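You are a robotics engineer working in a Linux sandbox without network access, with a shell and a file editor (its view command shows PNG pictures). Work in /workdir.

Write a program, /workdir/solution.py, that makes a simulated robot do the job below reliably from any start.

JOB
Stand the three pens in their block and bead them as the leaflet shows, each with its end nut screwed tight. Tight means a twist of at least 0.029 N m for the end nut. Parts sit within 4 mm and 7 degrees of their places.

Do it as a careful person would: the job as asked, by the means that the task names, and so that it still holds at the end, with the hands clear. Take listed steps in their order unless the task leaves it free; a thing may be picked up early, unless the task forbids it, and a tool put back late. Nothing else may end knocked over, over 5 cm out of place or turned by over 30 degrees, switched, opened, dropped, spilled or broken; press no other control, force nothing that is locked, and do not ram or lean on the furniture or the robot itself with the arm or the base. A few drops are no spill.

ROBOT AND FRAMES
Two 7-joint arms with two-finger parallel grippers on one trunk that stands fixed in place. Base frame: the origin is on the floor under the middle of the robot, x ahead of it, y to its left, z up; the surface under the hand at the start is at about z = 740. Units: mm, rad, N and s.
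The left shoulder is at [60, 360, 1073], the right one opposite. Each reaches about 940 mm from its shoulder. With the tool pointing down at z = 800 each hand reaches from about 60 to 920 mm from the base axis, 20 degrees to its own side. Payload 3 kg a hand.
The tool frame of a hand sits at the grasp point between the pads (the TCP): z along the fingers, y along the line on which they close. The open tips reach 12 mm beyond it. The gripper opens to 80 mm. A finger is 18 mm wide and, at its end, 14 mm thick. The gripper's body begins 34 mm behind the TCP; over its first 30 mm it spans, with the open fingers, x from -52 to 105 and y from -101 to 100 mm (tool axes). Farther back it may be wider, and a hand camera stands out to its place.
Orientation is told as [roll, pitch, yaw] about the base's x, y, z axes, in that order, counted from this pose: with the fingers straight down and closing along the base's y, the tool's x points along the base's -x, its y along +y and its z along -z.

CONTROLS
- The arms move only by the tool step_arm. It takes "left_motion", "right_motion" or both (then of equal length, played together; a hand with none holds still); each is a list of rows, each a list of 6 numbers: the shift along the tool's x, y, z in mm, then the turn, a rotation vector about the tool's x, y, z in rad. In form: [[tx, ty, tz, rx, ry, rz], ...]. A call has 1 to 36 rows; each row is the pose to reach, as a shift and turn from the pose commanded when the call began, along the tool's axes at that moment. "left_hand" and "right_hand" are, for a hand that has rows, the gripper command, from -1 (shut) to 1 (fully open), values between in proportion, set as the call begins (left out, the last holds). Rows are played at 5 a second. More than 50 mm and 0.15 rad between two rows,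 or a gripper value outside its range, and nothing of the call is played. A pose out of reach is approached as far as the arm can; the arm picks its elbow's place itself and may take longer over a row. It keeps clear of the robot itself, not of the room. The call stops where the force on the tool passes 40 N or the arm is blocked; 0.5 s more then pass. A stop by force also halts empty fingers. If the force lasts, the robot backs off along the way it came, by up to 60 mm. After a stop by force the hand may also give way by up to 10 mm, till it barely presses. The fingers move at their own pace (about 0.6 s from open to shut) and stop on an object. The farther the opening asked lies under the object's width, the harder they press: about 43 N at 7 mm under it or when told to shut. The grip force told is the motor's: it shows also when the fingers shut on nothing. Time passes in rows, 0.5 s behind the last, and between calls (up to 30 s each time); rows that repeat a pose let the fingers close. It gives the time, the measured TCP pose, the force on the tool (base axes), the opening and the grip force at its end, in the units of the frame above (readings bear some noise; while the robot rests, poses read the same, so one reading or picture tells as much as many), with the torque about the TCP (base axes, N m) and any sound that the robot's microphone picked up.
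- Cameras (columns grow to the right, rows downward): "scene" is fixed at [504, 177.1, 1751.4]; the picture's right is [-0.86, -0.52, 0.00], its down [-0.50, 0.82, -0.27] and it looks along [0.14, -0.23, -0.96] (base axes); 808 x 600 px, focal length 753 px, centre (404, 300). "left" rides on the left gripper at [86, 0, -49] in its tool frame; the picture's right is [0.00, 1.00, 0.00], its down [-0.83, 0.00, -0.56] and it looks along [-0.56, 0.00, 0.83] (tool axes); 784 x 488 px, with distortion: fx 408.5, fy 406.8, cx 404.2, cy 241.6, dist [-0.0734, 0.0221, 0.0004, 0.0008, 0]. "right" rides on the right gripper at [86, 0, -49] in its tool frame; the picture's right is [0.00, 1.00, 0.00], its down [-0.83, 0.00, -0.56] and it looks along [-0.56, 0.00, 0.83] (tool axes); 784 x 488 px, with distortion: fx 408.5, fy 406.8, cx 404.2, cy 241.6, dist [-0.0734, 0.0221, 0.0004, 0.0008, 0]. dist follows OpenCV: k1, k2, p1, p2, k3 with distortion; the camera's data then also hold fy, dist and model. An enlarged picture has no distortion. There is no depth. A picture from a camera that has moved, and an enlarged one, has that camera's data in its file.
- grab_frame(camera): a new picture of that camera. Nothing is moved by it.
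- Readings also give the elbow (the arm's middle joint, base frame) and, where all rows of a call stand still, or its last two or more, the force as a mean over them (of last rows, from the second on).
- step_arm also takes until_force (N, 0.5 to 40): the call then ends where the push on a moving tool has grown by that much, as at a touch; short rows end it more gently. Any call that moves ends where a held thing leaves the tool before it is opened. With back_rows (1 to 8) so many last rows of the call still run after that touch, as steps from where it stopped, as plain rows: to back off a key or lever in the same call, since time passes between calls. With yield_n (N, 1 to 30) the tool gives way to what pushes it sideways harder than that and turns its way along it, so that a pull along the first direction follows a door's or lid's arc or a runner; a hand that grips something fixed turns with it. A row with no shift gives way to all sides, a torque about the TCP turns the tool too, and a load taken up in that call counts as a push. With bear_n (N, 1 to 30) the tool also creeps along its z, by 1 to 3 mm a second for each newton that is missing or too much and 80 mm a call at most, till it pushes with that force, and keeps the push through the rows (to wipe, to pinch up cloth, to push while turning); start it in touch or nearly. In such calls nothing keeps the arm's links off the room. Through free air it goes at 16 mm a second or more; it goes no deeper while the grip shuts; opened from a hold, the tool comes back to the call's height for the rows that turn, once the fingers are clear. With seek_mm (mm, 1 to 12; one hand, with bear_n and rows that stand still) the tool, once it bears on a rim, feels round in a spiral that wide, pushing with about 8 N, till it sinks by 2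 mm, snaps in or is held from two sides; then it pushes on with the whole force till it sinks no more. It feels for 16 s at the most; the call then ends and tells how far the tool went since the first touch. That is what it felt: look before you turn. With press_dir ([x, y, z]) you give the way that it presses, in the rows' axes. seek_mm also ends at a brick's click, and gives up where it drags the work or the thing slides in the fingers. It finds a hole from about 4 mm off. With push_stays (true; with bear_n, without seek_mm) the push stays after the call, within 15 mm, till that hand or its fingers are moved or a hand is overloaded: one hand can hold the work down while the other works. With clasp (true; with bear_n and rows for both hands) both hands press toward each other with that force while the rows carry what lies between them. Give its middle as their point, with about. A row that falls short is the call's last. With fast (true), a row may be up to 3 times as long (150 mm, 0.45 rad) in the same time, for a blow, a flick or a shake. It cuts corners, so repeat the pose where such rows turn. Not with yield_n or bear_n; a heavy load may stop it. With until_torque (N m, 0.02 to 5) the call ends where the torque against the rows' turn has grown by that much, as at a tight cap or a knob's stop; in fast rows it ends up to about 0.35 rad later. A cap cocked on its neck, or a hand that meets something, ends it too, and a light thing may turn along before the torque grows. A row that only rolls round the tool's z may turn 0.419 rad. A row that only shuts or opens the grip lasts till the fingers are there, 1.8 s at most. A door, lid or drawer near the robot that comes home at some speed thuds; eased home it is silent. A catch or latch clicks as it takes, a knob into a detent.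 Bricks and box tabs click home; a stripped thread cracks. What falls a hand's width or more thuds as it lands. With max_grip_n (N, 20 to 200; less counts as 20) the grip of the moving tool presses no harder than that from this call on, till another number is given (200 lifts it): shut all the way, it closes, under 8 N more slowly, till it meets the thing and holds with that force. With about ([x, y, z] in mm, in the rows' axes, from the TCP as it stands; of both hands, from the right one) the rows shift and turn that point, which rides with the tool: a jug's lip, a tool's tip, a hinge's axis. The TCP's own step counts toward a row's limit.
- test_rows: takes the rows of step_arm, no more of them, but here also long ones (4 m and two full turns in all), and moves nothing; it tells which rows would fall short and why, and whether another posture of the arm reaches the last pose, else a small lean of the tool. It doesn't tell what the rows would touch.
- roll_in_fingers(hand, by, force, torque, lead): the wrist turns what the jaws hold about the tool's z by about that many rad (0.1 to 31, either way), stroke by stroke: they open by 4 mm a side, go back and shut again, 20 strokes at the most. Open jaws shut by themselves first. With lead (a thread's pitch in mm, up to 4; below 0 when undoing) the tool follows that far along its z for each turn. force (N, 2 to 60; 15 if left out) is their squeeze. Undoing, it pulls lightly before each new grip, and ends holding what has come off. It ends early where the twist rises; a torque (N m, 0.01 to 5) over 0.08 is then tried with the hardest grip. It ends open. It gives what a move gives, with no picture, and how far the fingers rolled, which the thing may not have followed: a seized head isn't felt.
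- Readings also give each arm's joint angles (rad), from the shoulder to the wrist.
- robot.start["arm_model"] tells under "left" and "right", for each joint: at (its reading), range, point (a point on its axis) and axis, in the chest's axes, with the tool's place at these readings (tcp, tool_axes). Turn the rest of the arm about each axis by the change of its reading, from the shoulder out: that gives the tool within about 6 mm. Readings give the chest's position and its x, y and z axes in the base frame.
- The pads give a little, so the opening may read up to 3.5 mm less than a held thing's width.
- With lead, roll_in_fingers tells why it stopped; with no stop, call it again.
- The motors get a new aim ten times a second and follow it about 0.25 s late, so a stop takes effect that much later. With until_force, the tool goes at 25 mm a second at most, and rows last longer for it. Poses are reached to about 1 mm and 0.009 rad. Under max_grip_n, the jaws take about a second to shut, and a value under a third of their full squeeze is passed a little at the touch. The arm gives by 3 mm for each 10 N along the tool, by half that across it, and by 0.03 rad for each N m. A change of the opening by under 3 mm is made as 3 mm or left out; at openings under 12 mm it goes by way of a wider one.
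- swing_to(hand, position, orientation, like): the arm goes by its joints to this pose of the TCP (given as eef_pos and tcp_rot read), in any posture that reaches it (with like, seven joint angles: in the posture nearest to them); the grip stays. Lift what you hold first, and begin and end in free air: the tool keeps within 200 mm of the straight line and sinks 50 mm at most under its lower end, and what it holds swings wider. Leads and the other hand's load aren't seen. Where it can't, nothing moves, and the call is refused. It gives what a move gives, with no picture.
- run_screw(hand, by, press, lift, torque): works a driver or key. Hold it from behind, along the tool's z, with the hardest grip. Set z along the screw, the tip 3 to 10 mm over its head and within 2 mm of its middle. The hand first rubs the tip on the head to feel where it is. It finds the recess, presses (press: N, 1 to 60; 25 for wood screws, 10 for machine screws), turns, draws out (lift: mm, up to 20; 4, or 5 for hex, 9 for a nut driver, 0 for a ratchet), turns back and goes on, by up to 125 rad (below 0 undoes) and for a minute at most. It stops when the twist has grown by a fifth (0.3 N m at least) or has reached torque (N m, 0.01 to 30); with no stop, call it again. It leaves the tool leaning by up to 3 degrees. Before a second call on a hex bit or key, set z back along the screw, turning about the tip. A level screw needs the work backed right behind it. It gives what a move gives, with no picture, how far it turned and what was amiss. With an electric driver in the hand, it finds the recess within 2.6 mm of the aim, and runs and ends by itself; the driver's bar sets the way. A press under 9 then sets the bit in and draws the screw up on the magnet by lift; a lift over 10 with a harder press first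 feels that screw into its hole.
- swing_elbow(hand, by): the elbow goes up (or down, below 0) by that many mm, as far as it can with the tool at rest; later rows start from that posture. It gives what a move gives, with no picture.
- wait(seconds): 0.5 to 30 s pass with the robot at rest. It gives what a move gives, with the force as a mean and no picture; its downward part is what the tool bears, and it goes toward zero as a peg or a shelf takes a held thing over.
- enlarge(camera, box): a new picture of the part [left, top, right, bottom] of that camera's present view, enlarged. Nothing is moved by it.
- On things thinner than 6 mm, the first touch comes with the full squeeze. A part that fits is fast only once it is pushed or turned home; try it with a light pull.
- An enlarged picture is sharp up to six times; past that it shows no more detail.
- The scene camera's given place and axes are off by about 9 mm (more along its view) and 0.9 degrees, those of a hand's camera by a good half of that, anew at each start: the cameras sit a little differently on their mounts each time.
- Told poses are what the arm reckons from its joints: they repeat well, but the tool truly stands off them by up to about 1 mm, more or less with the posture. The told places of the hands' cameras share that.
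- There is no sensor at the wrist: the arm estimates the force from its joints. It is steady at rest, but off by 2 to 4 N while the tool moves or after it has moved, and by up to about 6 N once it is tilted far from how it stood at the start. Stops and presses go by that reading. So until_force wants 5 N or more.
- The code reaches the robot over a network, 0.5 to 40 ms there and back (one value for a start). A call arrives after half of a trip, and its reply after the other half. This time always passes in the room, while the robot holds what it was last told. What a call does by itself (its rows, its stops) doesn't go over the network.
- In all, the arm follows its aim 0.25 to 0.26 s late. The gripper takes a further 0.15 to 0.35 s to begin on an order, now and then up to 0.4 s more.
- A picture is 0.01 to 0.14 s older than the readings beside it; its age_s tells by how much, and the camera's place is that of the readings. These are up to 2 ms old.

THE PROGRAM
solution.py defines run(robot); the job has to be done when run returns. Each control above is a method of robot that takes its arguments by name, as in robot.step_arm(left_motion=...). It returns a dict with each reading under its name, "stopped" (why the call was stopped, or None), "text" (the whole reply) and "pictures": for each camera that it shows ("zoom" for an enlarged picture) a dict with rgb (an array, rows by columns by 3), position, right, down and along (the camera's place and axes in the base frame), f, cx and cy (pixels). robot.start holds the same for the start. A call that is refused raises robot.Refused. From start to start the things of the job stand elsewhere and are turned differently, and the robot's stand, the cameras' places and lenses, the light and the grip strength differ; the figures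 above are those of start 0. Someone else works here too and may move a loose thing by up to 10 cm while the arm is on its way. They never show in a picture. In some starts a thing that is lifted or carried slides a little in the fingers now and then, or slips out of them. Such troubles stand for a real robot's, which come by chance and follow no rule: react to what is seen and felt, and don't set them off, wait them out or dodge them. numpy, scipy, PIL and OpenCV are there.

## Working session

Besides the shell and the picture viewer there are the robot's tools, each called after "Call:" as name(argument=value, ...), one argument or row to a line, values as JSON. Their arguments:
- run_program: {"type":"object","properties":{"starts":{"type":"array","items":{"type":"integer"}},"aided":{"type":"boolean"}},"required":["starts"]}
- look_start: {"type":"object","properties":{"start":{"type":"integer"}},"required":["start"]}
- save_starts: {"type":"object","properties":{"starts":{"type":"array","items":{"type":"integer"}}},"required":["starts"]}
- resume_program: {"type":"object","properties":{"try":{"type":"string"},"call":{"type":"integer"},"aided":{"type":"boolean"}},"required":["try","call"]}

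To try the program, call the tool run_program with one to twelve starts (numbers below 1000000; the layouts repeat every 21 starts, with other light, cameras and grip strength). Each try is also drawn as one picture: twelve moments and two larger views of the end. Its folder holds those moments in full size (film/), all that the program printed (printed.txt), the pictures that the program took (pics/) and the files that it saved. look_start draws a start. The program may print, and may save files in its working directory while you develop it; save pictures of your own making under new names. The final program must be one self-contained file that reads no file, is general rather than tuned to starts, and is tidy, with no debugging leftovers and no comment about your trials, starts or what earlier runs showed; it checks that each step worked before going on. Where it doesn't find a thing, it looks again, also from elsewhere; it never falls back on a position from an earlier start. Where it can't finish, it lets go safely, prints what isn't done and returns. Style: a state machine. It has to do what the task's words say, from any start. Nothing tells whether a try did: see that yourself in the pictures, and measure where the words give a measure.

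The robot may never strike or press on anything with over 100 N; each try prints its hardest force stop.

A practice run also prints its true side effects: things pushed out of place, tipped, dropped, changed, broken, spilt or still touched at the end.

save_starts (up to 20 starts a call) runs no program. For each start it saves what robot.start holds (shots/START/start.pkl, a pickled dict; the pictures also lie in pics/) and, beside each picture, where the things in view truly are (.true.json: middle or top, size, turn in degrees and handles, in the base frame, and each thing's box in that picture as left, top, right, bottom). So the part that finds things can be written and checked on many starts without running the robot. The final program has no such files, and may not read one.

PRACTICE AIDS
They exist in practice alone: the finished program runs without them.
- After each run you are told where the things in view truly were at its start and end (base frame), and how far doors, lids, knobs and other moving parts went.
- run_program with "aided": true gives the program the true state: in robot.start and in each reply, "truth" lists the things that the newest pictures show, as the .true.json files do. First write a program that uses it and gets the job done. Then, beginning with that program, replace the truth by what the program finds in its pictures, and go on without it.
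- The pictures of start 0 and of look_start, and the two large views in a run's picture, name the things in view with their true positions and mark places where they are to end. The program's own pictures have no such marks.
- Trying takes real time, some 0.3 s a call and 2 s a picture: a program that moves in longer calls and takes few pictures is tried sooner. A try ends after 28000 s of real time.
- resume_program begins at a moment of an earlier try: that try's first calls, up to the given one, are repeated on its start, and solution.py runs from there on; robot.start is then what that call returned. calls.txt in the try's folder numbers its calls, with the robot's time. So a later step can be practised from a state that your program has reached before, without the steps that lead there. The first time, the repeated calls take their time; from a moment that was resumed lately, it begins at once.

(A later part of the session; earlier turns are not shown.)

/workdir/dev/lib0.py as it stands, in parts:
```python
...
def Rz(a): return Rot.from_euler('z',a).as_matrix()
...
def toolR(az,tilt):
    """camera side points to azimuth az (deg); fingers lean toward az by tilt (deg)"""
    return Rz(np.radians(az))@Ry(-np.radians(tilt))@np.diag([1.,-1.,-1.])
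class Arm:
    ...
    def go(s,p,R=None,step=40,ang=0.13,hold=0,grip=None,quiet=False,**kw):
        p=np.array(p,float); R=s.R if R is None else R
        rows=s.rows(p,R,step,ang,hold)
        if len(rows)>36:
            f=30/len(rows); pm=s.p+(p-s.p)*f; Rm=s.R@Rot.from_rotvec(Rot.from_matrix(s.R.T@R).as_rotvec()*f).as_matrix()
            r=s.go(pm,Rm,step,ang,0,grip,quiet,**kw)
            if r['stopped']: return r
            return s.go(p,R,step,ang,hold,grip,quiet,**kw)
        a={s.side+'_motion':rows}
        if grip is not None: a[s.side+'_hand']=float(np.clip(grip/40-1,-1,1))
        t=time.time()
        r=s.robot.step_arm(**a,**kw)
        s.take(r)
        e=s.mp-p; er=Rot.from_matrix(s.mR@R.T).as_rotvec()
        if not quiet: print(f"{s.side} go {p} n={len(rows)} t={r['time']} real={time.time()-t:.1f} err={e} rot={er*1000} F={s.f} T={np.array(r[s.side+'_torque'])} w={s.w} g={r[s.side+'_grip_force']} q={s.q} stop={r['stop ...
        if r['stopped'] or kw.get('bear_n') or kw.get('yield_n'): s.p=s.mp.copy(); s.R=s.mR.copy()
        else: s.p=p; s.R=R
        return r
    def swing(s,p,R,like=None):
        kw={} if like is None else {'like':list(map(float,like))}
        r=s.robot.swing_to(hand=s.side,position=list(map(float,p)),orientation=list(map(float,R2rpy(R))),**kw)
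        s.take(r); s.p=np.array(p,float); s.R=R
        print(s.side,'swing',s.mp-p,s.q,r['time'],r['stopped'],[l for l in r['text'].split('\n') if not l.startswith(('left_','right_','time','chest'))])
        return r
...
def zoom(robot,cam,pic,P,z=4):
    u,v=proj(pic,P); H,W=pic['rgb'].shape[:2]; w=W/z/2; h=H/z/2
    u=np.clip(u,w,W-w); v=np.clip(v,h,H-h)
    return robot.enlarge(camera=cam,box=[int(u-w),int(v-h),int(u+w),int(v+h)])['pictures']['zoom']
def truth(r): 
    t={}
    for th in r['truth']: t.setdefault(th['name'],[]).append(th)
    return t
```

View /workdir/view/a.png

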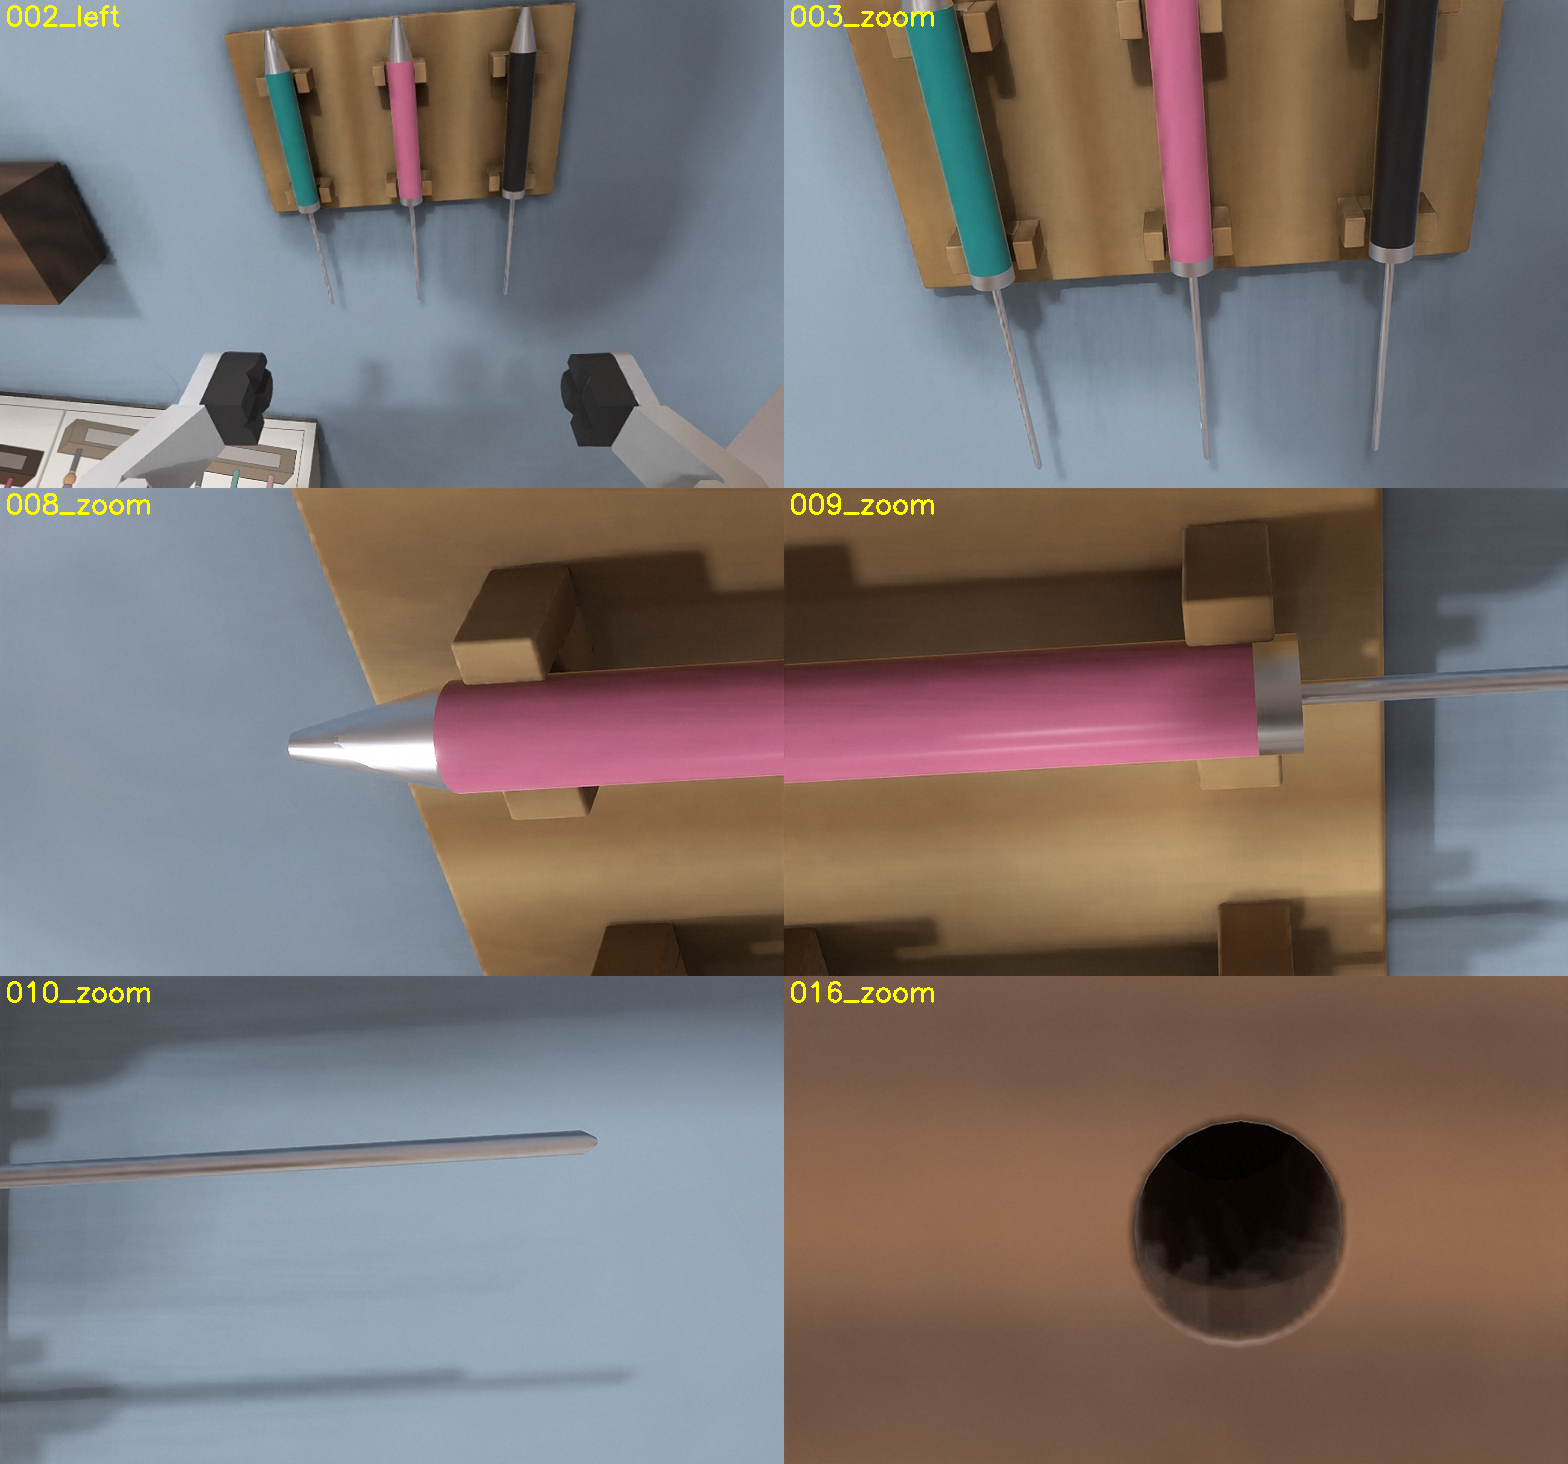

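```bash
cd /workdir; cat > dev/kin.py <<'E'
class Kin:
    def __init__(s,start,side):
        m=start['arm_model'][side]; C=np.array(start['chest axes']).T; c=np.array(start['chest position'])
        s.at=np.array(m['at']); s.lim=np.array(m['range'])
        s.pt=np.array(m['point'])@C.T+c; s.ax=np.array(m['axis'])@C.T; s.ax/=np.linalg.norm(s.ax,axis=1)[:,None]
        s.tcp=C@np.array(m['tcp'])+c; s.Rt=C@np.array(m['tool_axes']).T
    def fk(s,q):
        R=np.eye(3); t=np.zeros(3); pts=np.zeros((7,3)); axs=np.zeros((7,3))
        for i in range(7):
            pts[i]=R@s.pt[i]+t; axs[i]=R@s.ax[i]
            Ri=cv2.Rodrigues(s.ax[i]*(q[i]-s.at[i]))[0]
            t=t+R@(s.pt[i]-Ri@s.pt[i]); R=R@Ri
        return R@s.tcp+t,R@s.Rt,pts,axs
    def ik(s,p,R,q,it=40,margin=0.03):
        q=np.array(q,float)
        for k in range(it):
            tp,tR,pts,axs=s.fk(q)
            e=np.r_[(p-tp)/300,cv2.Rodrigues(R@tR.T)[0].ravel()]
            if np.abs(e).max()<5e-4: return q,True
            J=np.r_[np.cross(axs,tp-pts).T/300,axs.T]
            room=np.minimum(q-s.lim[:,0],s.lim[:,1]-q)
            W=np.clip(room/0.3,0.05,1)
            dq=W*((J*W).T@np.linalg.solve((J*W)@(J*W).T+1e-4*np.eye(6),e))
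            dq*=min(1,0.3/np.abs(dq).max())
            q=np.clip(q+dq,s.lim[:,0]+margin,s.lim[:,1]-margin)
        return q,False
    def track(s,q,p0,Ra,p1,Rb):
        rv=cv2.Rodrigues(Ra.T@Rb)[0].ravel(); n=int(max(1,np.linalg.norm(p1-p0)/40,np.linalg.norm(rv)/0.15))
        for k in range(1,n+1):
            q,ok=s.ik(p0+(p1-p0)*k/n,Ra@cv2.Rodrigues(rv*k/n)[0],q)
            if not ok: return q,False
        return q,True
E
cat dev/lib0.py dev/kin.py > dev/l.py; python3 - <<'E'
import sys; sys.path.insert(0,'dev')
from l import *
st=pickle.load(open('shots/2/start.pkl','rb'))
K=Kin(st,'left')
q=np.array(st['left_joint angles']); p,R,pts,_=K.fk(q); print(p,R,pts)
print(K.fk([0.2,1.04,0.3,1.26,-0.34,0.89,-0.99])[:2])
P=np.array([716,352,859.])
q,ok=K.track(q,p,R,P,toolR(90,0)); q,ok=K.track(q,P,toolR(90,0),P,toolR(5,0)); print(q,ok)
for x in (660,700,740,780,820,850):
  for a in (0,10,20,30,45):
    P2=np.array([x,352,759.]); q2,ok=K.track(q,P,toolR(5,0),P2,toolR(5,-a)); print(x,a,ok,q2)
for (x,y) in ((600,70),(600,-70),(650,0),(700,100),(780,100)):
  for tilt in (45,60,70,80,90):
    for az in (0,-30,-60,-90):
        P2=np.array([x,y,830.]); 
        q2,ok=K.track(q,P,toolR(5,0),P2+[0,0,120],toolR(az,tilt)); q2,ok2=K.track(q2,P2+[0,0,120],toolR(az,tilt),P2,toolR(az,tilt))
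        print(x,y,tilt,az,ok and ok2,q2,K.fk(q2)[2][[4,6],2])
E
```

```text
[ 577.31  189.23 1051.85] [[-1.  0.  0.]
 [ 0.  1.  0.]
 [-0.  0. -1.]] [[  60.14  359.98 1073.  ]
 [  60.14  359.98 1073.  ]
 [  63.2   359.31 1389.  ]
 [ 141.58  333.35 1388.14]
 [ 493.67  216.86 1258.84]
 [ 493.67  216.86 1258.84]
 [ 577.28  189.16 1151.85]]
(array([742.75,  61.97, 776.7 ]), array([[-0.01,  1.  ,  0.  ],
       [ 1.  ,  0.01,  0.  ],
       [ 0.  ,  0.  , -1.  ]]))
[-0.35  0.63  0.39  1.79 -0.33  0.79 -2.84] True
660 0 True [-0.32  0.71  0.32  1.97 -0.42  0.52 -2.76]
660 10 True [-0.33  0.77  0.36  1.83 -0.34  0.78 -2.83]
660 20 True [-0.32  0.85  0.37  1.66 -0.29  1.05 -2.88]
660 30 True [-0.29  0.96  0.36  1.46 -0.25  1.31 -2.91]
660 45 True [-0.21  1.19  0.34  1.03 -0.22  1.75 -2.95]
700 0 True [-0.3   0.79  0.32  1.81 -0.41  0.61 -2.79]
700 10 True [-0.3   0.86  0.35  1.65 -0.34  0.87 -2.85]
700 20 True [-0.28  0.96  0.36  1.45 -0.29  1.15 -2.89]
700 30 True [-0.23  1.09  0.35  1.19 -0.26  1.44 -2.93]
700 45 False [-0.04  1.52  0.16  0.36 -0.08  2.04 -3.03]
740 0 True [-0.28  0.89  0.32  1.62 -0.4   0.7  -2.81]
740 10 True [-0.26  0.97  0.35  1.43 -0.33  0.98 -2.87]
740 20 True [-0.22  1.09  0.35  1.18 -0.29  1.27 -2.92]
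740 30 True [-0.14  1.32  0.33  0.74 -0.26  1.64 -2.97]
740 45 False [-0.03  1.26  0.05  0.75  0.    1.75 -3.05]
780 0 True [-0.24  1.    0.33  1.4  -0.38  0.8  -2.84]
780 10 True [-0.21  1.11  0.34  1.16 -0.33  1.1  -2.9 ]
780 20 True [-0.13  1.32  0.33  0.72 -0.29  1.48 -2.97]
780 30 False [-0.01  1.45  0.04  0.45  0.    1.76 -3.05]
780 45 False [-0.01  1.57  0.05  0.18 -0.    2.   -3.05]
820 0 True [-0.2   1.14  0.32  1.12 -0.37  0.93 -2.89]
820 10 True [-0.12  1.35  0.32  0.67 -0.31  1.32 -2.97]
820 20 False [-0.01  1.45  0.04  0.44 -0.01  1.6  -3.05]
820 30 False [-0.05  1.32  0.11  0.68 -0.07  1.66 -3.03]
820 45 False [-0.03  1.34  0.11  0.54 -0.06  1.72 -3.03]
850 0 True [-0.14  1.31  0.32  0.78 -0.35  1.08 -2.94]
850 10 False [-0.02  1.52  0.12  0.33 -0.11  1.47 -3.04]
850 20 False [-0.04  1.35  0.12  0.58 -0.09  1.48 -3.03]
850 30 False [-0.02  1.43  0.08  0.41 -0.05  1.69 -3.04]
850 45 False [-0.02  1.4   0.05  0.44 -0.01  1.77 -3.05]
600 70 45 0 True [ 0.55  0.52 -0.07  2.07 -2.03  0.35 -0.7 ] [1024.06  900.67]
600 70 45 -30 False [ 0.4   0.64  0.09  2.32  0.   -0.55 -3.21] [914.72 892.96]
600 70 45 -60 True [-0.38  0.83  0.68  2.25 -0.6  -0.31 -3.56] [919.64 900.7 ]
600 70 45 -90 False [-0.98  1.7   1.49  2.08 -1.33  0.89 -3.62] [1011.46  984.39]
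600 70 60 0 True [ 0.78  0.53 -0.21  2.14 -2.3   0.61 -0.32] [1005.76  879.95]
600 70 60 -30 False [ 0.35  0.51  0.11  2.45 -0.15 -0.55 -3.11] [946.06 925.44]
600 70 60 -60 True [-0.47  1.03  0.71  2.22 -0.76 -0.55 -3.62] [865.64 879.86]
600 70 60 -90 False [-1.04  1.7   1.42  2.11 -1.2   0.68 -3.62] [981.27 973.28]
600 70 70 0 True [ 0.86  0.56 -0.24  2.19 -2.35  0.83 -0.21] [981.74 864.15]
600 70 70 -30 False [-0.03  0.66  0.53  2.49 -0.02 -0.55 -3.46] [918.4  883.13]
600 70 70 -60 False [-0.65  1.04  0.9   2.29 -0.82 -0.55 -3.62] [907.73 940.71]
600 70 70 -90 False [-1.09  1.7   1.39  2.13 -1.13  0.58 -3.62] [967.83 967.85]
600 70 80 0 True [ 0.86  0.61 -0.2   2.22 -2.38  1.08 -0.14] [951.69 847.31]
600 70 80 -30 False [-0.23  0.81  0.7   2.55 -0.11 -0.55 -3.62] [899.89 856.  ]
600 70 80 -60 False [-0.69  1.22  0.91  2.24 -0.96 -0.55 -3.62] [871.47 914.52]
600 70 80 -90 False [-1.13  1.7   1.36  2.16 -1.07  0.5  -3.62] [958.01 963.36]
600 70 90 0 False [ 1.83  1.7  -1.01  2.17  1.06 -0.55 -2.25] [818.56 872.48]
600 70 90 -30 False [-0.29  0.88  0.68  2.62 -0.25 -0.55 -3.62] [881.47 832.46]
600 70 90 -60 False [-0.76  1.47  0.96  2.16 -1.17 -0.55 -3.62] [835.73 897.82]
600 70 90 -90 False [-1.19  1.7   1.34  2.18 -1.02  0.43 -3.62] [949.54 958.3 ]
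600 -70 45 0 True [ 0.71  0.67 -0.02  1.83 -1.6   0.46 -1.  ] [1010.01  900.67]
600 -70 45 -30 True [ 1.34  1.01 -0.92  1.93 -0.78 -0.54 -1.75] [965.24 900.68]
600 -70 45 -60 True [ 0.12  0.84  0.45  2.   -0.53 -0.31 -3.3 ] [914.94 900.7 ]
600 -70 45 -90 False [-0.6   1.7   1.41  1.83 -1.4   0.72 -3.62] [961.67 941.01]
600 -70 60 0 True [ 0.89  0.69 -0.14  1.86 -1.91  0.63 -0.61] [995.75 879.95]
600 -70 60 -30 False [ 1.24  0.76 -0.61  2.14  0.   -0.55 -2.67] [946.45 946.16]
600 -70 60 -60 False [-0.05  1.04  0.65  2.01 -0.44 -0.55 -3.62] [866.03 875.64]
600 -70 60 -90 False [-0.66  1.7   1.42  1.9  -1.26  0.52 -3.62] [967.31 973.27]
600 -70 70 0 True [ 1.    0.72 -0.21  1.88 -2.02  0.79 -0.45] [975.29 864.15]
600 -70 70 -30 False [ 1.57  1.1  -1.02  2.17 -0.07 -0.55 -2.16] [942.09 920.83]
600 -70 70 -60 False [-0.19  1.01  0.8   2.09 -0.5  -0.55 -3.62] [908.57 930.47]
600 -70 70 -90 False [-0.68  1.7   1.41  1.92 -1.18  0.4  -3.62] [963.27 981.63]
600 -70 80 0 True [ 1.11  0.78 -0.29  1.89 -2.06  0.95 -0.32] [948.05 847.31]
600 -70 80 -30 False [ 1.78  1.7  -1.36  2.16  0.08 -0.55 -1.53] [956.12 931.79]
600 -70 80 -60 False [-0.23  1.16  0.83  2.05 -0.64 -0.55 -3.62] [872.49 899.11]
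600 -70 80 -90 False [-0.7   1.7   1.42  1.94 -1.13  0.31 -3.62] [969.87 998.86]
600 -70 90 0 True [ 1.16  0.85 -0.3   1.88 -2.08  1.15 -0.25] [915.23 829.94]
600 -70 90 -30 False [ 1.79  1.7  -1.29  2.11  0.37 -0.55 -1.64] [922.46 929.12]
600 -70 90 -60 False [-0.28  1.34  0.88  1.99 -0.81 -0.55 -3.62] [837.22 874.27]
600 -70 90 -90 False [-0.72  1.7   1.44  1.97 -1.11  0.25 -3.62] [ 981.8  1020.89]
650 0 45 0 True [ 0.66  0.68 -0.14  1.82 -1.7   0.31 -0.97] [1011.59  900.67]
650 0 45 -30 True [ 0.97  0.86 -0.6   1.98 -0.62 -0.51 -2.25] [937.51 900.67]
650 0 45 -60 True [-0.2   0.93  0.65  1.98 -0.57 -0.2  -3.5 ] [918.13 900.68]
650 0 45 -90 False [-0.71  1.7   1.53  1.81 -1.31  0.89 -3.62] [1015.79  989.32]
650 0 60 0 True [ 0.85  0.7  -0.27  1.85 -2.08  0.5  -0.49] [1000.7   879.95]
650 0 60 -30 False [ 0.66  0.66 -0.12  2.14  0.   -0.55 -3.06] [938.84 939.66]
650 0 60 -60 True [-0.28  1.11  0.71  1.96 -0.73 -0.45 -3.54] [863.08 879.96]
650 0 60 -90 False [-0.77  1.7   1.48  1.85 -1.17  0.67 -3.62] [995.21 991.18]
650 0 70 0 True [ 0.99  0.74 -0.37  1.89 -2.18  0.67 -0.3 ] [979.76 864.15]
650 0 70 -30 False [ 0.83  0.73 -0.33  2.18 -0.08 -0.55 -2.86] [913.21 899.78]
650 0 70 -60 False [-0.37  1.29  0.79  1.91 -0.84 -0.55 -3.62] [827.32 863.52]
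650 0 70 -90 False [-0.8   1.7   1.47  1.88 -1.1   0.56 -3.62] [ 992.83 1000.64]
650 0 80 0 True [ 1.    0.77 -0.33  1.92 -2.23  0.91 -0.22] [950.45 847.31]
650 0 80 -30 False [ 1.54  1.39 -1.18  2.23 -0.05 -0.55 -1.89] [935.56 899.52]
650 0 80 -60 False [-0.48  1.3   0.94  1.98 -0.9  -0.55 -3.62] [869.67 922.01]
650 0 80 -90 False [-0.82  1.7   1.48  1.91 -1.05  0.47 -3.62] [ 997.17 1015.4 ]
650 0 90 0 False [ 1.58  1.7  -0.97  1.59  1.56 -0.55 -2.94] [761.87 843.38]
650 0 90 -30 False [ 1.62  1.7  -1.29  2.12  0.39 -0.55 -1.63] [923.6  932.59]
650 0 90 -60 False [-0.54  1.55  1.03  1.89 -1.13 -0.55 -3.62] [833.35 903.51]
650 0 90 -90 False [-0.84  1.7   1.49  1.94 -1.02  0.39 -3.62] [1005.5  1033.51]
700 100 45 0 True [ 0.62  0.72 -0.32  1.77 -1.93  0.11 -0.8 ] [1019.79  900.67]
700 100 45 -30 True [ 0.36  0.76 -0.1   2.01 -0.49 -0.46 -2.81] [917.59 900.69]
700 100 45 -60 True [-0.56  1.09  0.86  1.93 -0.78  0.   -3.59] [920.4  900.67]
700 100 45 -90 False [-0.84  1.7   1.59  1.74 -1.24  1.02 -3.62] [1041.29 1005.87]
700 100 60 0 True [ 0.74  0.71 -0.35  1.83 -2.39  0.4  -0.27] [1007.03  879.95]
700 100 60 -30 False [-0.15  0.75  0.57  2.14 -0.   -0.55 -3.58] [945.38 945.38]
700 100 60 -60 True [-0.7   1.36  0.96  1.89 -1.05 -0.13 -3.6 ] [865.02 879.95]
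700 100 60 -90 False [-0.91  1.7   1.56  1.79 -1.1   0.84 -3.62] [1028.32 1013.15]
700 100 70 0 False [ 1.49  1.34 -1.21  2.14  0.   -0.55 -1.82] [960.59 943.12]
700 100 70 -30 False [-0.24  0.87  0.65  2.15 -0.11 -0.55 -3.62] [911.76 905.77]
700 100 70 -60 True [-0.82  1.68  1.1   1.83 -1.33 -0.08 -3.61] [826.94 864.15]
700 100 70 -90 False [-0.94  1.7   1.55  1.82 -1.02  0.74 -3.62] [1026.21 1022.39]
700 100 80 0 False [ 1.59  1.7  -1.35  2.14  0.09 -0.55 -1.52] [950.96 927.53]
700 100 80 -30 False [-0.3   0.98  0.68  2.16 -0.25 -0.55 -3.62] [878.79 869.78]
700 100 80 -60 False [-0.9   1.7   1.24  1.92 -1.34 -0.08 -3.62] [885.78 941.97]
700 100 80 -90 False [-0.96  1.7   1.55  1.86 -0.95  0.65 -3.62] [1028.05 1034.31]
700 100 90 0 False [ 1.56  1.7  -1.19  2.04  0.71 -0.55 -2.03] [877.01 915.54]
700 100 90 -30 False [-0.35  1.09  0.7   2.17 -0.39 -0.55 -3.62] [847.28 837.79]
700 100 90 -60 False [-0.9   1.7   1.22  1.94 -1.2  -0.22 -3.62] [881.51 944.27]
700 100 90 -90 False [-0.98  1.7   1.56  1.89 -0.91  0.57 -3.62] [1032.57 1048.12]
780 100 45 0 True [ 0.62  0.91 -0.44  1.55 -1.3  -0.02 -1.37] [988.74 900.67]
780 100 45 -30 True [ 0.12  0.92  0.14  1.69 -0.61 -0.24 -2.85] [916.69 900.69]
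780 100 45 -60 True [-0.57  1.37  1.05  1.58 -0.96  0.3  -3.62] [921.03 900.66]
780 100 45 -90 False [-0.62  1.7   1.72  1.37 -1.22  1.13 -3.62] [1076.49 1039.01]
780 100 60 0 True [ 1.2   1.53 -1.31  1.65 -0.67 -0.48 -1.1 ] [968.27 879.96]
780 100 60 -30 False [-0.1   1.08  0.52  1.73 -0.11 -0.55 -3.62] [865.74 877.86]
780 100 60 -60 False [-0.71  1.7   1.26  1.57 -1.26  0.25 -3.62] [882.32 894.86]
780 100 60 -90 False [-0.69  1.7   1.71  1.45 -1.07  0.97 -3.62] [1079.4  1065.49]
780 100 70 0 True [ 1.28  1.69 -1.31  1.74 -0.15 -0.48 -1.41] [914.35 864.15]
780 100 70 -30 False [-0.2   1.01  0.64  1.82 -0.17 -0.55 -3.62] [908.16 927.92]
780 100 70 -60 False [-0.77  1.7   1.38  1.66 -1.23  0.21 -3.62] [936.42 969.88]
780 100 70 -90 False [-0.72  1.7   1.72  1.5  -0.98  0.87 -3.62] [1086.56 1086.99]
780 100 80 0 True [ 1.25  1.7  -1.1   1.65  0.65 -0.52 -2.19] [815.81 847.35]
780 100 80 -30 False [-0.26  1.15  0.7   1.78 -0.32 -0.55 -3.62] [871.47 892.32]
780 100 80 -60 False [-0.8   1.7   1.48  1.66 -1.31  0.18 -3.62] [ 983.41 1035.72]
780 100 80 -90 False [-0.74  1.7   1.73  1.57 -0.91  0.77 -3.62] [1096.29 1109.88]
780 100 90 0 False [ 1.3   1.7  -1.2   1.69  0.8  -0.55 -2.25] [858.43 913.77]
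780 100 90 -30 False [-0.31  1.3   0.77  1.73 -0.49 -0.55 -3.62] [835.38 861.24]
780 100 90 -60 False [-0.78  1.7   1.5   1.73 -1.21  0.06 -3.62] [ 999.18 1065.83]
780 100 90 -90 False [-0.75  1.7   1.75  1.63 -0.86  0.68 -3.62] [1107.04 1132.67]
```

```bash
cd /workdir; cat >> dev/kin.py <<'E'
def loadpic(run,n):
    import glob,json
    d=sorted(glob.glob('/workdir/runs/*'))[-1] if run=='last' else glob.glob(f'/workdir/runs/{int(run):03d}_*')[0]
    f=glob.glob(f'{d}/pics/{n:03d}_*.png')[0]
    p=json.load(open(f[:-3]+'json'))
    p={k:(np.array(v) if isinstance(v,list) else v) for k,v in p.items()}
    p['rgb']=cv2.imread(f)[:,:,::-1].copy(); return p
def ray(pic,uv):
    x=(uv[0]-pic['cx'])/pic['f']; y=(uv[1]-pic['cy'])/pic.get('fy',pic['f'])
    if pic.get('dist') is not None:
        x,y=cv2.undistortPoints(np.array([[[x,y]]]),np.eye(3),np.array(pic['dist']))[0,0]
    d=x*pic['right']+y*pic['down']+pic['along']; return d/np.linalg.norm(d)
def onz(pic,uv,z):
    d=ray(pic,uv); return pic['position']+d*(z-pic['position'][2])/d[2]
E
cat dev/lib0.py dev/kin.py > dev/l.py; python3 - <<'E'
import sys; sys.path.insert(0,'dev')
from l import *
a=loadpic(5,8);b=loadpic(5,9);c=loadpic(5,10);h=loadpic(5,16)
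tip=onz(a,(289,745-488),759); 
for n,p in dict(cone=onz(a,(455,737-488),759),b0=onz(b,(1255-784,700-488),759),collar=onz(b,(1301-784,694-488),759),end=onz(c,(597,1141-976),759),v1=onz(a,(460,680-488),760),v1b=onz(a,(550,680-488),760),v2=onz(b,(1187-784,640-488),760),v2b=onz(b,(1273-784,640-488),760)).items(): print(n,p,np.linalg.norm(p-tip))
print(tip)
print(np.linalg.norm(onz(c,(570,1131-976),759)-onz(c,(570,1155-976),759))*0.85)
print(onz(h,(1134-784,1233-976),786),onz(h,(1342-784,1233-976),786),onz(h,(1238-784,1121-976),786),onz(h,(1238-784,1345-976),786))
for v in (1290,1180): 
    d=ray(h,(1238-784,v-976)); x=onz(h,(1238-784,1345-976),786)[0]; print(h['position']+d*(x-h['position'][0])/d[0])
E
```

```text
cone [665.41 351.61 759.  ] 15.004449374026825
b0 [722.44 355.42 759.  ] 72.15898689506906
collar [726.31 356.06 759.  ] 76.06307046239417
end [787.2  360.79 759.  ] 137.14149219708585
v1 [667.58 358.63 760.  ] 18.928130466718507
v1b [675.3  358.64 760.  ] 26.12255274468084
v2 [716.66 362.34 760.  ] 67.25037263813974
v2b [723.69 362.34 760.  ] 74.18796061693615
[650.43 350.69 759.  ]
2.2186109376652006
[740.23  57.74 786.  ] [740.2   68.48 786.  ] [734.79  63.   786.  ] [746.    63.24 786.  ]
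[746.    63.53 775.64]
[746.    64.28 748.86]
```

```bash
cd /workdir; python3 - <<'E'
import sys; sys.path.insert(0,'dev')
from l import *
for s in (2,5):
  st=pickle.load(open(f'shots/{s}/start.pkl','rb'))
  for side in ('left','right'):
    K=Kin(st,side)
    p,R,pts,axs=K.fk(np.zeros(7)); print(side,p,'\n',R,'\n',np.c_[pts,axs])
E
```

```text
left [ -27.79  360.   1980.01] 
 [[ 1.  0. -0.]
 [-0.  1. -0.]
 [ 0.  0.  1.]] 
 [[  60.14  359.98 1073.      0.      0.     -1.  ]
 [  60.14  359.98 1073.      0.      1.      0.  ]
 [  60.11  359.99 1389.02   -0.     -0.     -1.  ]
 [ 142.68  359.93 1388.98    0.      1.      0.  ]
 [  60.16  360.   1772.96    0.      0.     -1.  ]
 [  60.16  360.   1772.96    0.      1.     -0.  ]
 [ -27.85  359.99 1880.01    0.      0.     -1.  ]]
right [ -28.25 -359.93 1979.97] 
 [[ 1.  0. -0.]
 [-0.  1.  0.]
 [ 0. -0.  1.]] 
 [[  59.86 -360.02 1073.      0.      0.      1.  ]
 [  59.86 -360.02 1073.      0.      1.      0.  ]
 [  59.83 -360.06 1388.99   -0.      0.      1.  ]
 [ 142.33 -360.08 1388.96    0.      1.     -0.  ]
 [  59.7  -359.99 1772.95   -0.      0.      1.  ]
 [  59.7  -359.99 1772.95    0.      1.     -0.  ]
 [ -28.3  -359.97 1879.97   -0.      0.      1.  ]]
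left [ -27.81  359.77 1980.12] 
 [[ 1.  0.  0.]
 [-0.  1. -0.]
 [-0.  0.  1.]] 
 [[  60.14  359.78 1073.      0.      0.     -1.  ]
 [  60.14  359.78 1073.      0.      1.      0.  ]
 [  60.15  359.73 1388.95   -0.     -0.     -1.  ]
 [ 142.63  359.75 1389.03    0.      1.      0.  ]
 [  60.16  359.78 1773.1    -0.      0.     -1.  ]
 [  60.16  359.78 1773.1     0.      1.      0.  ]
 [ -27.84  359.76 1880.12   -0.      0.     -1.  ]]
right [ -28.32 -360.18 1980.01] 
 [[ 1.  0. -0.]
 [-0.  1.  0.]
 [ 0. -0.  1.]] 
 [[  59.86 -360.22 1073.      0.      0.      1.  ]
 [  59.86 -360.22 1073.      0.      1.      0.  ]
 [  59.85 -360.27 1389.01   -0.      0.      1.  ]
 [ 142.32 -360.26 1389.01    0.      1.      0.  ]
 [  59.79 -360.2  1773.     -0.      0.      1.  ]
 [  59.79 -360.2  1773.      0.      1.     -0.  ]
 [ -28.3  -360.22 1880.01   -0.      0.      1.  ]]
```

```bash
cd /workdir; cat >> dev/kin.py <<'E'
def _rz(a):
    c,s=np.cos(a),np.sin(a); o=np.zeros_like(c); return np.stack([c,-s,o,s,c,o,o,o,o+1],-1).reshape(a.shape+(3,3))
def _ry(a):
    c,s=np.cos(a),np.sin(a); o=np.zeros_like(c); return np.stack([c,o,s,o,o+1,o,-s,o,c],-1).reshape(a.shape+(3,3))
def postures(K,side,p,R,n=110):
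    sg=-1 if side=='left' else 1
    q7=np.linspace(K.lim[6,0],K.lim[6,1],n); R6=R@_rz(-sg*q7)
    W=p-R6@np.array([-88.,0,207]); d=W-K.pt[0]
    l1,l2=np.hypot(82.5,316),np.hypot(82.5,384)
    c=((d*d).sum(1)-l1*l1-l2*l2)/(2*l1*l2); ok=np.abs(c)<1
    q4=0.4670+np.arccos(np.clip(c,-1,1))
    d4=_ry(-q4)@np.array([82.5,0,316])+np.array([-82.5,0,384])
    d6=np.einsum('nji,nj->ni',R6,d); r=np.hypot(d6[:,0],d6[:,2]); ok&=np.abs(d4[:,2])<r
    out=[]
    for b in (1,-1):
        q6=np.arctan2(-d6[:,0],d6[:,2])+b*np.arccos(np.clip(d4[:,2]/r,-1,1)); q6=(q6+np.pi/2)%(2*np.pi)-np.pi/2
        v=np.einsum('nij,nj->ni',_ry(q6),d6); q5=np.arctan2(-v[:,1]/d4[:,0],v[:,0]/d4[:,0])
        R3=R6@_ry(-q6)@_rz(-q5)@_ry(-q4)
        q2=np.arccos(np.clip(R3[:,2,2],-1,1)); q1=np.arctan2(R3[:,1,2],R3[:,0,2]); q3=np.arctan2(R3[:,2,1],-R3[:,2,0])
        E=K.pt[0]+R3@np.array([82.5,0,316])
        out.append(np.c_[sg*q1,q2,sg*q3,q4,sg*q5,q6,q7,E,W][ok])
    o=np.vstack(out); m=np.minimum(o[:,:7]-K.lim[:,0],K.lim[:,1]-o[:,:7]).min(1)
    return np.c_[o,m][m>0]
E
cat dev/lib0.py dev/kin.py > dev/l.py; python3 - <<'E'
import sys; sys.path.insert(0,'dev')
from l import *
st=pickle.load(open('shots/2/start.pkl','rb'))
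K=Kin(st,'left')
t=time.time();o=postures(K,'left',np.array([740,130,820.]),toolR(-10,70)); print(time.time()-t); print(o[::3]); print(K.fk(o[3,:7])[:2],toolR(-10,70))
E
```

```text
0.0017459392547607422
[]Traceback (most recent call last):
  File "<stdin>", line 5, in <module>
IndexError: index 3 is out of bounds for axis 0 with size 0
```

```bash
cd /workdir; python3 - <<'E'
import sys; sys.path.insert(0,'dev')
from l import *
st=pickle.load(open('shots/2/start.pkl','rb'))
K=Kin(st,'left')
o=postures(K,'left',np.array([577,189,1051.]),toolR(180,0)); print(o[::4],st['left_joint angles'])
for x,y in ((600,70),(600,-70),(650,0),(700,100),(740,130),(780,100)):
  for tilt in (70,90):
    s=''
    for az in range(-120,91,15):
        o=postures(K,'left',np.array([x,y,820.]),toolR(az,tilt))
        o=o[(o[:,12]>830)&(o[:,9]>900)]
        s+=f' {az}:'+(f'{o[:,-1].max():.2f}/{o[o[:,-1].argmax(),4]:.1f}' if len(o) else '-')
    print(x,y,tilt,s)
E
```

```text
[[   1.54    1.53   -1.96    1.99    1.37    1.91   -0.5   147.23   48.1  1115.58  499.63  147.08 1258.      0.19]
 [   1.73    0.87   -1.7     2.04    0.88    1.36   -0.29  103.77  116.03 1285.72  492.59  164.13 1258.      0.86]
 [   1.79    0.5    -1.61    2.08    0.55    1.15   -0.08  108.12  196.69 1351.75  489.26  182.29 1258.      0.96]
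 [   1.81    0.22   -1.55    2.1     0.26    1.05    0.13  123.42  271.11 1380.83  489.79  200.73 1258.      0.93]
 [  -0.89    0.03    1.22    2.11   -0.03    1.02    0.34  144.29  340.98 1387.99  494.15  218.66 1258.      0.93]
 [  -1.17    0.28    1.56    2.1    -0.32    1.06    0.55  170.6   409.44 1376.34  502.16  235.29 1258.      0.94]
 [  -1.14    0.58    1.63    2.07   -0.63    1.18    0.76  204.94  478.43 1340.7   513.45  249.88 1258.      0.96]
 [  -1.07    0.98    1.73    2.03   -0.97    1.44    0.97  253.93  543.54 1261.19  527.55  261.79 1258.      0.75]] [0.22, 0.01, 0.099, 2.108, -0.002, 1.023, 0.319]
600 70 70  -120:0.86/1.1 -105:0.95/1.2 -90:0.94/1.9 -75:0.95/1.8 -60:0.69/2.2 -45:0.20/2.7 -30:- -15:0.10/-2.8 0:0.56/-2.3 15:0.94/-1.9 30:1.02/-1.7 45:0.97/-1.5 60:0.89/-1.2 75:0.76/-0.9 90:0.60/-0.7
600 70 90  -120:0.67/1.2 -105:0.79/1.4 -90:0.89/1.8 -75:0.93/1.9 -60:0.77/2.1 -45:0.53/2.3 -30:0.31/2.6 -15:0.47/-2.4 0:0.73/-2.1 15:0.90/-2.0 30:0.90/-1.9 45:0.78/-1.3 60:0.69/-1.2 75:0.55/-1.2 90:0.27/-1.0
600 -70 70  -120:0.75/1.2 -105:0.82/1.3 -90:0.94/1.9 -75:0.87/2.0 -60:0.39/2.5 -45:- -30:- -15:0.46/-2.4 0:0.89/-2.0 15:0.94/-1.7 30:0.84/-1.3 45:0.73/-1.2 60:0.55/-1.0 75:- 90:-
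600 -70 90  -120:0.57/1.3 -105:0.68/1.9 -90:0.82/2.0 -75:0.78/2.1 -60:0.59/2.3 -45:0.32/2.5 -30:0.36/-2.5 -15:0.61/-2.2 0:0.80/-2.1 15:0.80/-1.8 30:0.69/-1.8 45:0.52/-1.1 60:0.25/-1.3 75:- 90:-
650 0 70  -120:0.67/1.2 -105:0.81/1.4 -90:0.88/1.8 -75:0.95/1.9 -60:0.67/2.2 -45:0.13/2.7 -30:- -15:0.22/-2.6 0:0.77/-2.1 15:0.97/-1.9 30:0.89/-1.6 45:0.78/-1.2 60:0.64/-1.0 75:0.37/-1.0 90:-
650 0 90  -120:0.47/1.5 -105:0.61/1.3 -90:0.77/1.8 -75:0.81/2.0 -60:0.69/2.2 -45:0.45/2.4 -30:0.25/-2.6 -15:0.50/-2.4 0:0.73/-2.1 15:0.83/-2.0 30:0.75/-1.9 45:0.56/-1.2 60:0.43/-1.3 75:- 90:-
700 100 70  -120:0.56/1.0 -105:0.73/1.2 -90:0.83/1.3 -75:0.94/1.8 -60:0.90/1.9 -45:0.44/2.4 -30:- -15:- 0:0.41/-2.5 15:0.89/-2.0 30:0.94/-1.8 45:0.84/-1.3 60:0.74/-1.2 75:0.57/-1.0 90:-
700 100 90  -120:0.27/1.1 -105:0.55/1.5 -90:0.68/1.8 -75:0.81/1.9 -60:0.80/2.0 -45:0.62/2.2 -30:0.34/2.5 -15:0.34/-2.5 0:0.59/-2.3 15:0.81/-2.0 30:0.82/-1.9 45:0.69/-1.9 60:0.57/-1.4 75:0.29/-1.1 90:-
740 130 70  -120:0.25/0.7 -105:0.60/1.3 -90:0.76/1.4 -75:0.83/1.9 -60:0.90/1.9 -45:0.62/2.2 -30:0.07/2.8 -15:- 0:0.32/-2.5 15:0.82/-2.0 30:0.89/-1.9 45:0.77/-1.2 60:0.69/-1.2 75:0.49/-1.2 90:-
740 130 90  -120:- -105:0.38/1.1 -90:0.55/1.9 -75:0.73/1.9 -60:0.80/2.1 -45:0.65/2.2 -30:0.40/2.5 -15:0.28/-2.6 0:0.52/-2.3 15:0.73/-2.1 30:0.78/-2.1 45:0.68/-1.7 60:0.51/-1.4 75:0.10/-0.7 90:-
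780 100 70  -120:- -105:0.38/1.0 -90:0.60/1.1 -75:0.71/1.9 -60:0.82/2.0 -45:0.68/2.2 -30:0.07/2.8 -15:- 0:0.44/-2.4 15:0.82/-2.0 30:0.78/-1.8 45:0.66/-1.3 60:0.49/-1.1 75:- 90:-
780 100 90  -120:- -105:- -90:0.44/1.9 -75:0.62/2.0 -60:0.72/2.1 -45:0.63/2.2 -30:0.38/2.5 -15:0.28/-2.6 0:0.53/-2.3 15:0.69/-2.1 30:0.66/-2.1 45:0.52/-1.9 60:0.25/-1.3 75:- 90:-
```

```bash
cd /workdir; cat >> dev/kin.py <<'E'
def best(K,side,p,R,zmin=830):
    o=postures(K,side,np.array(p,float),R); o=o[(o[:,12]>zmin)&(o[:,9]>950)]
    return o[o[:,-1].argmax(),:7]
def snap(robot,cam): return robot.grab_frame(camera=cam)['pictures'][cam]
def tr(r,*names):
    for t in r['truth']:
        if any(n in t['name'] for n in names): print('   truth',t['name'],t['centre'],t['yaw'],t['tilt'],t['foot_top_z'])
E
cat > dev/e2.py <<'E'
def run(robot):
    L=Arm(robot,'left'); Rr=Arm(robot,'right'); K=Kin(robot.start,'left')
    T=truth(robot.start)
    t=T['pink pen'][0]; az=t['yaw']+90; ax=Rz(np.radians(az))[:,0]
    g=np.array(t['centre'])-ax*16; g[2]=764
    a=15
    L.go(g+[0,0,100],toolR(90,0),grip=30)
    L.go(g+[0,0,40],toolR(az,-a))
    snap(robot,'left')
    L.go(g,step=10,until_force=6)
    L.go(L.p,grip=0,hold=3)
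    snap(robot,'left')
    # pen pose in the tool
    tip=L.mR.T@(np.array(t['centre'])-ax*74-L.mp); tip[1]=0
    L.go(g+[0,0,30],step=10); L.go(g+[-60,0,230])
    snap(robot,'left')
    hole=np.array([740,130,786.]); R=toolR(20,90-a)
    p=hole-R@tip
    L.swing(p+[0,0,170],R,best(K,'left',p,R))
    L.go(p+[0,0,8])
    pic=snap(robot,'left'); zoom(robot,'left',pic,hole,3)
    s=snap(robot,'scene'); r=robot.enlarge(camera='scene',box=[280,200,500,420]); tr(r,'pink pen','block')
    for d in (10,18,24,28,32,35,38,41,44):
        r=L.go(p+[0,0,-d],step=2,hold=2,until_force=12)
        if r['stopped']: break
    r=robot.enlarge(camera='scene',box=[280,200,500,420]); tr(r,'pink pen','block')
    L.go(L.p,grip=30,hold=4)
    L.go(L.p-R[:,2]*50,step=15)
    pic=snap(robot,'left')
    r=robot.enlarge(camera='scene',box=[280,200,500,420]); tr(r,'pink pen','block')
E
cat dev/lib0.py dev/kin.py dev/e2.py > solution.py; sed -i "s/not l.startswith(('left_','right_','time','chest'))/not l.startswith(('left_','right_','time','chest','left joints','right joints','stopped'))/" dev/lib0.py; cat dev/lib0.py dev/kin.py dev/e2.py > solution.py
```

```text
(no output)
```

Call:
run_program(
  starts=[2],
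  aided=true,
)

```text
start 2: the program ran to its end; ended at 28 s after 23 calls; force stops 0; side effects: none; picture: runs/006_start2/film.png
truly, at the start (base frame, mm): pen block middle [740.0, 60.0, 763.0], turned -90.0 degrees; pink pen middle [716.0, 352.0, 759.0], turned -85.0 degrees; white round bead middle [616.0, -182.0, 750.0], turned -64.0 degrees; red diamond bead middle [640.0, -121.0, 750.0], turned -36.0 degrees; yellow round bead middle [842.0, -4.0, 750.0], turned -24.0 degrees; teal pen middle [720.0, 301.0, 759.0], turned -85.0 degrees; blue barrel bead middle [787.0, -376.0, 750.0], turned -138.0 degrees; white diamond bead middle [827.0, -75.0, 750.0], turned 94.0 degrees; green round bead middle [660.0, -35.0, 750.0], turned 77.0 degrees; black pen middle [712.0, 401.0, 759.0], turned -85.0 degrees; orange round bead middle [832.0, -399.0, 750.0], turned 154.0 degrees; purple barrel bead middle [601.0, -21.0, 750.0], turned -171.0 degrees; pink diamond bead middle [706.0, -240.0, 758.0], turned -88.0 degrees; end nut middle [756.0, -238.0, 756.0], turned -88.0 degrees; end nut middle [754.0, -190.0, 756.0], turned -88.0 degrees; end nut middle [800.0, -270.0, 754.0], turned -89.0 degrees
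truly, at the end (base frame, mm): pen block middle [740.0, 60.0, 763.0], turned -90.0 degrees; pink pen middle [741.0, 130.0, 822.0], turned -80.0 degrees; white round bead middle [616.0, -182.0, 750.0], turned -64.0 degrees; red diamond bead middle [640.0, -121.0, 750.0], turned -36.0 degrees; yellow round bead middle [842.0, -4.0, 750.0], turned -24.0 degrees; teal pen middle [720.0, 302.0, 759.0], turned -85.0 degrees; blue barrel bead middle [787.0, -376.0, 750.0], turned -138.0 degrees; white diamond bead middle [827.0, -75.0, 750.0], turned 94.0 degrees; green round bead middle [660.0, -35.0, 750.0], turned 77.0 degrees; black pen middle [712.0, 402.0, 759.0], turned -85.0 degrees; orange round bead middle [832.0, -399.0, 750.0], turned 154.0 degrees; purple barrel bead middle [601.0, -21.0, 750.0], turned -171.0 degrees; pink diamond bead middle [706.0, -240.0, 758.0], turned -88.0 degrees; end nut middle [756.0, -238.0, 756.0], turned -88.0 degrees; end nut middle [754.0, -190.0, 756.0], turned -88.0 degrees; end nut middle [800.0, -270.0, 754.0], turned -89.0 degrees
 [700.06 350.61 764.  ] n=4 t=10.0 real=1.8 err=[-0.16  0.49 -0.2 ] rot=[ 1.73  2.36 -0.19] F=[-1.   1.1  1.6] T=[ 0.26 -0.3   0.  ] w=9.9 g=33.0 q=[-0.31  0.9   0.38  1.55 -0.33  1.02 -2.86] stop=None []
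left go [700.06 350.61 794.  ] n=4 t=11.4 real=1.6 err=[-0.06  0.89 -0.4 ] rot=[1.73 2.36 0.81] F=[1.2 1.3 0. ] T=[ 0.05 -0.15  0.05] w=9.9 g=33.2 q=[-0.32  0.84  0.4   1.57 -0.32  1.06 -2.87] stop=None []
left go [640.06 350.61 994.  ] n=6 t=13.1 real=2.2 err=[-0.26  0.19  0.3 ] rot=[1.73 2.36 0.81] F=[ 0.2  0.5 -1.1] T=[ 0.2  -0.2   0.14] w=9.9 g=32.9 q=[-0.46  0.36  0.52  1.8  -0.14  1.29 -2.93] stop=None []
left swing [-0.07  0.38 -0.07] [ 0.94  0.47 -0.55  1.91 -1.83  0.68 -0.72] 17.2 None []
left go [735.37 128.32 851.87] n=5 t=18.7 real=1.7 err=[ 0.23 -0.12  0.53] rot=[ 0.07 -3.17 -0.34] F=[-1.4 -0.8  0.1] T=[-0.02  0.06  0.25] w=9.9 g=33.3 q=[ 0.9   0.81 -0.49  1.8  -1.92  0.72 -0.4 ] stop=None []
   truth pen block [740.0, 60.0, 763.0] -90.0 0 [740.0, 786.0]
   truth pink pen [740.0, 130.0, 866.0] -81.0 2 [792.0, 940.0]
left go [735.37 128.32 833.87] n=11 t=21.5 real=2.6 err=[-0.47 -0.02 -0.07] rot=[ 0.93 -1.79  1.49] F=[-2.1 -1.1  0.1] T=[ 0.09 -0.1   0.23] w=9.9 g=33.0 q=[ 0.89  0.85 -0.48  1.78 -1.92  0.73 -0.38] stop=None []
left go [735.37 128.32 825.87] n=6 t=23.2 real=2.1 err=[-0.77 -0.42  3.93] rot=[ 0.76 -5.05  1.66] F=[-4.2  0.3  7.6] T=[0.19 0.1  0.22] w=9.9 g=33.1 q=[ 0.89  0.86 -0.48  1.78 -1.92  0.73 -0.37] stop=None []
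left go [735.37 128.32 819.87] n=5 t=24.6 real=1.8 err=[-0.07 -0.32  9.63] rot=[ -0.52 -10.88   4.08] F=[ 0.9 -0.2 -0.5] T=[ 0.11 -0.01  0.17] w=9.9 g=33.1 q=[ 0.89  0.86 -0.48  1.77 -1.92  0.74 -0.37] stop=stopped in row 4 (left hand): the force on the tool changed by as much as was asked; the commanded pose now lies on the row's line, as far along as the tool got []
   truth pen block [740.0, 60.0, 763.0] -90.0 0 [740.0, 786.0]
   truth pink pen [740.0, 130.0, 844.0] -81.0 0 [770.0, 918.0]
left go [735.3 128.  829.5] n=5 t=26.5 real=1.6 err=[0.1 0.  0. ] rot=[ 0. -0. -2.] F=[ 0.9 -0.2 -0.4] T=[ 0.1  -0.01  0.16] w=29.9 g=0.1 q=[ 0.89  0.86 -0.48  1.77 -1.92  0.74 -0.37] stop=None []
left go [689.92 111.48 842.44] n=4 t=27.8 real=0.8 err=[ 0.28 -0.08 -0.04] rot=[-0.1  -1.11 -1.94] F=[-0.1  0.3 -1.5] T=[ 0.24 -0.09  0.12] w=29.9 g=0.0 q=[ 0.97  0.76 -0.47  1.92 -1.9   0.81 -0.36] stop=None []
   truth pen block [740.0, 60.0, 763.0] -90.0 0 [740.0, 786.0]
   truth pink pen [741.0, 130.0, 822.0] -80.0 0 [748.0, 896.0]
```

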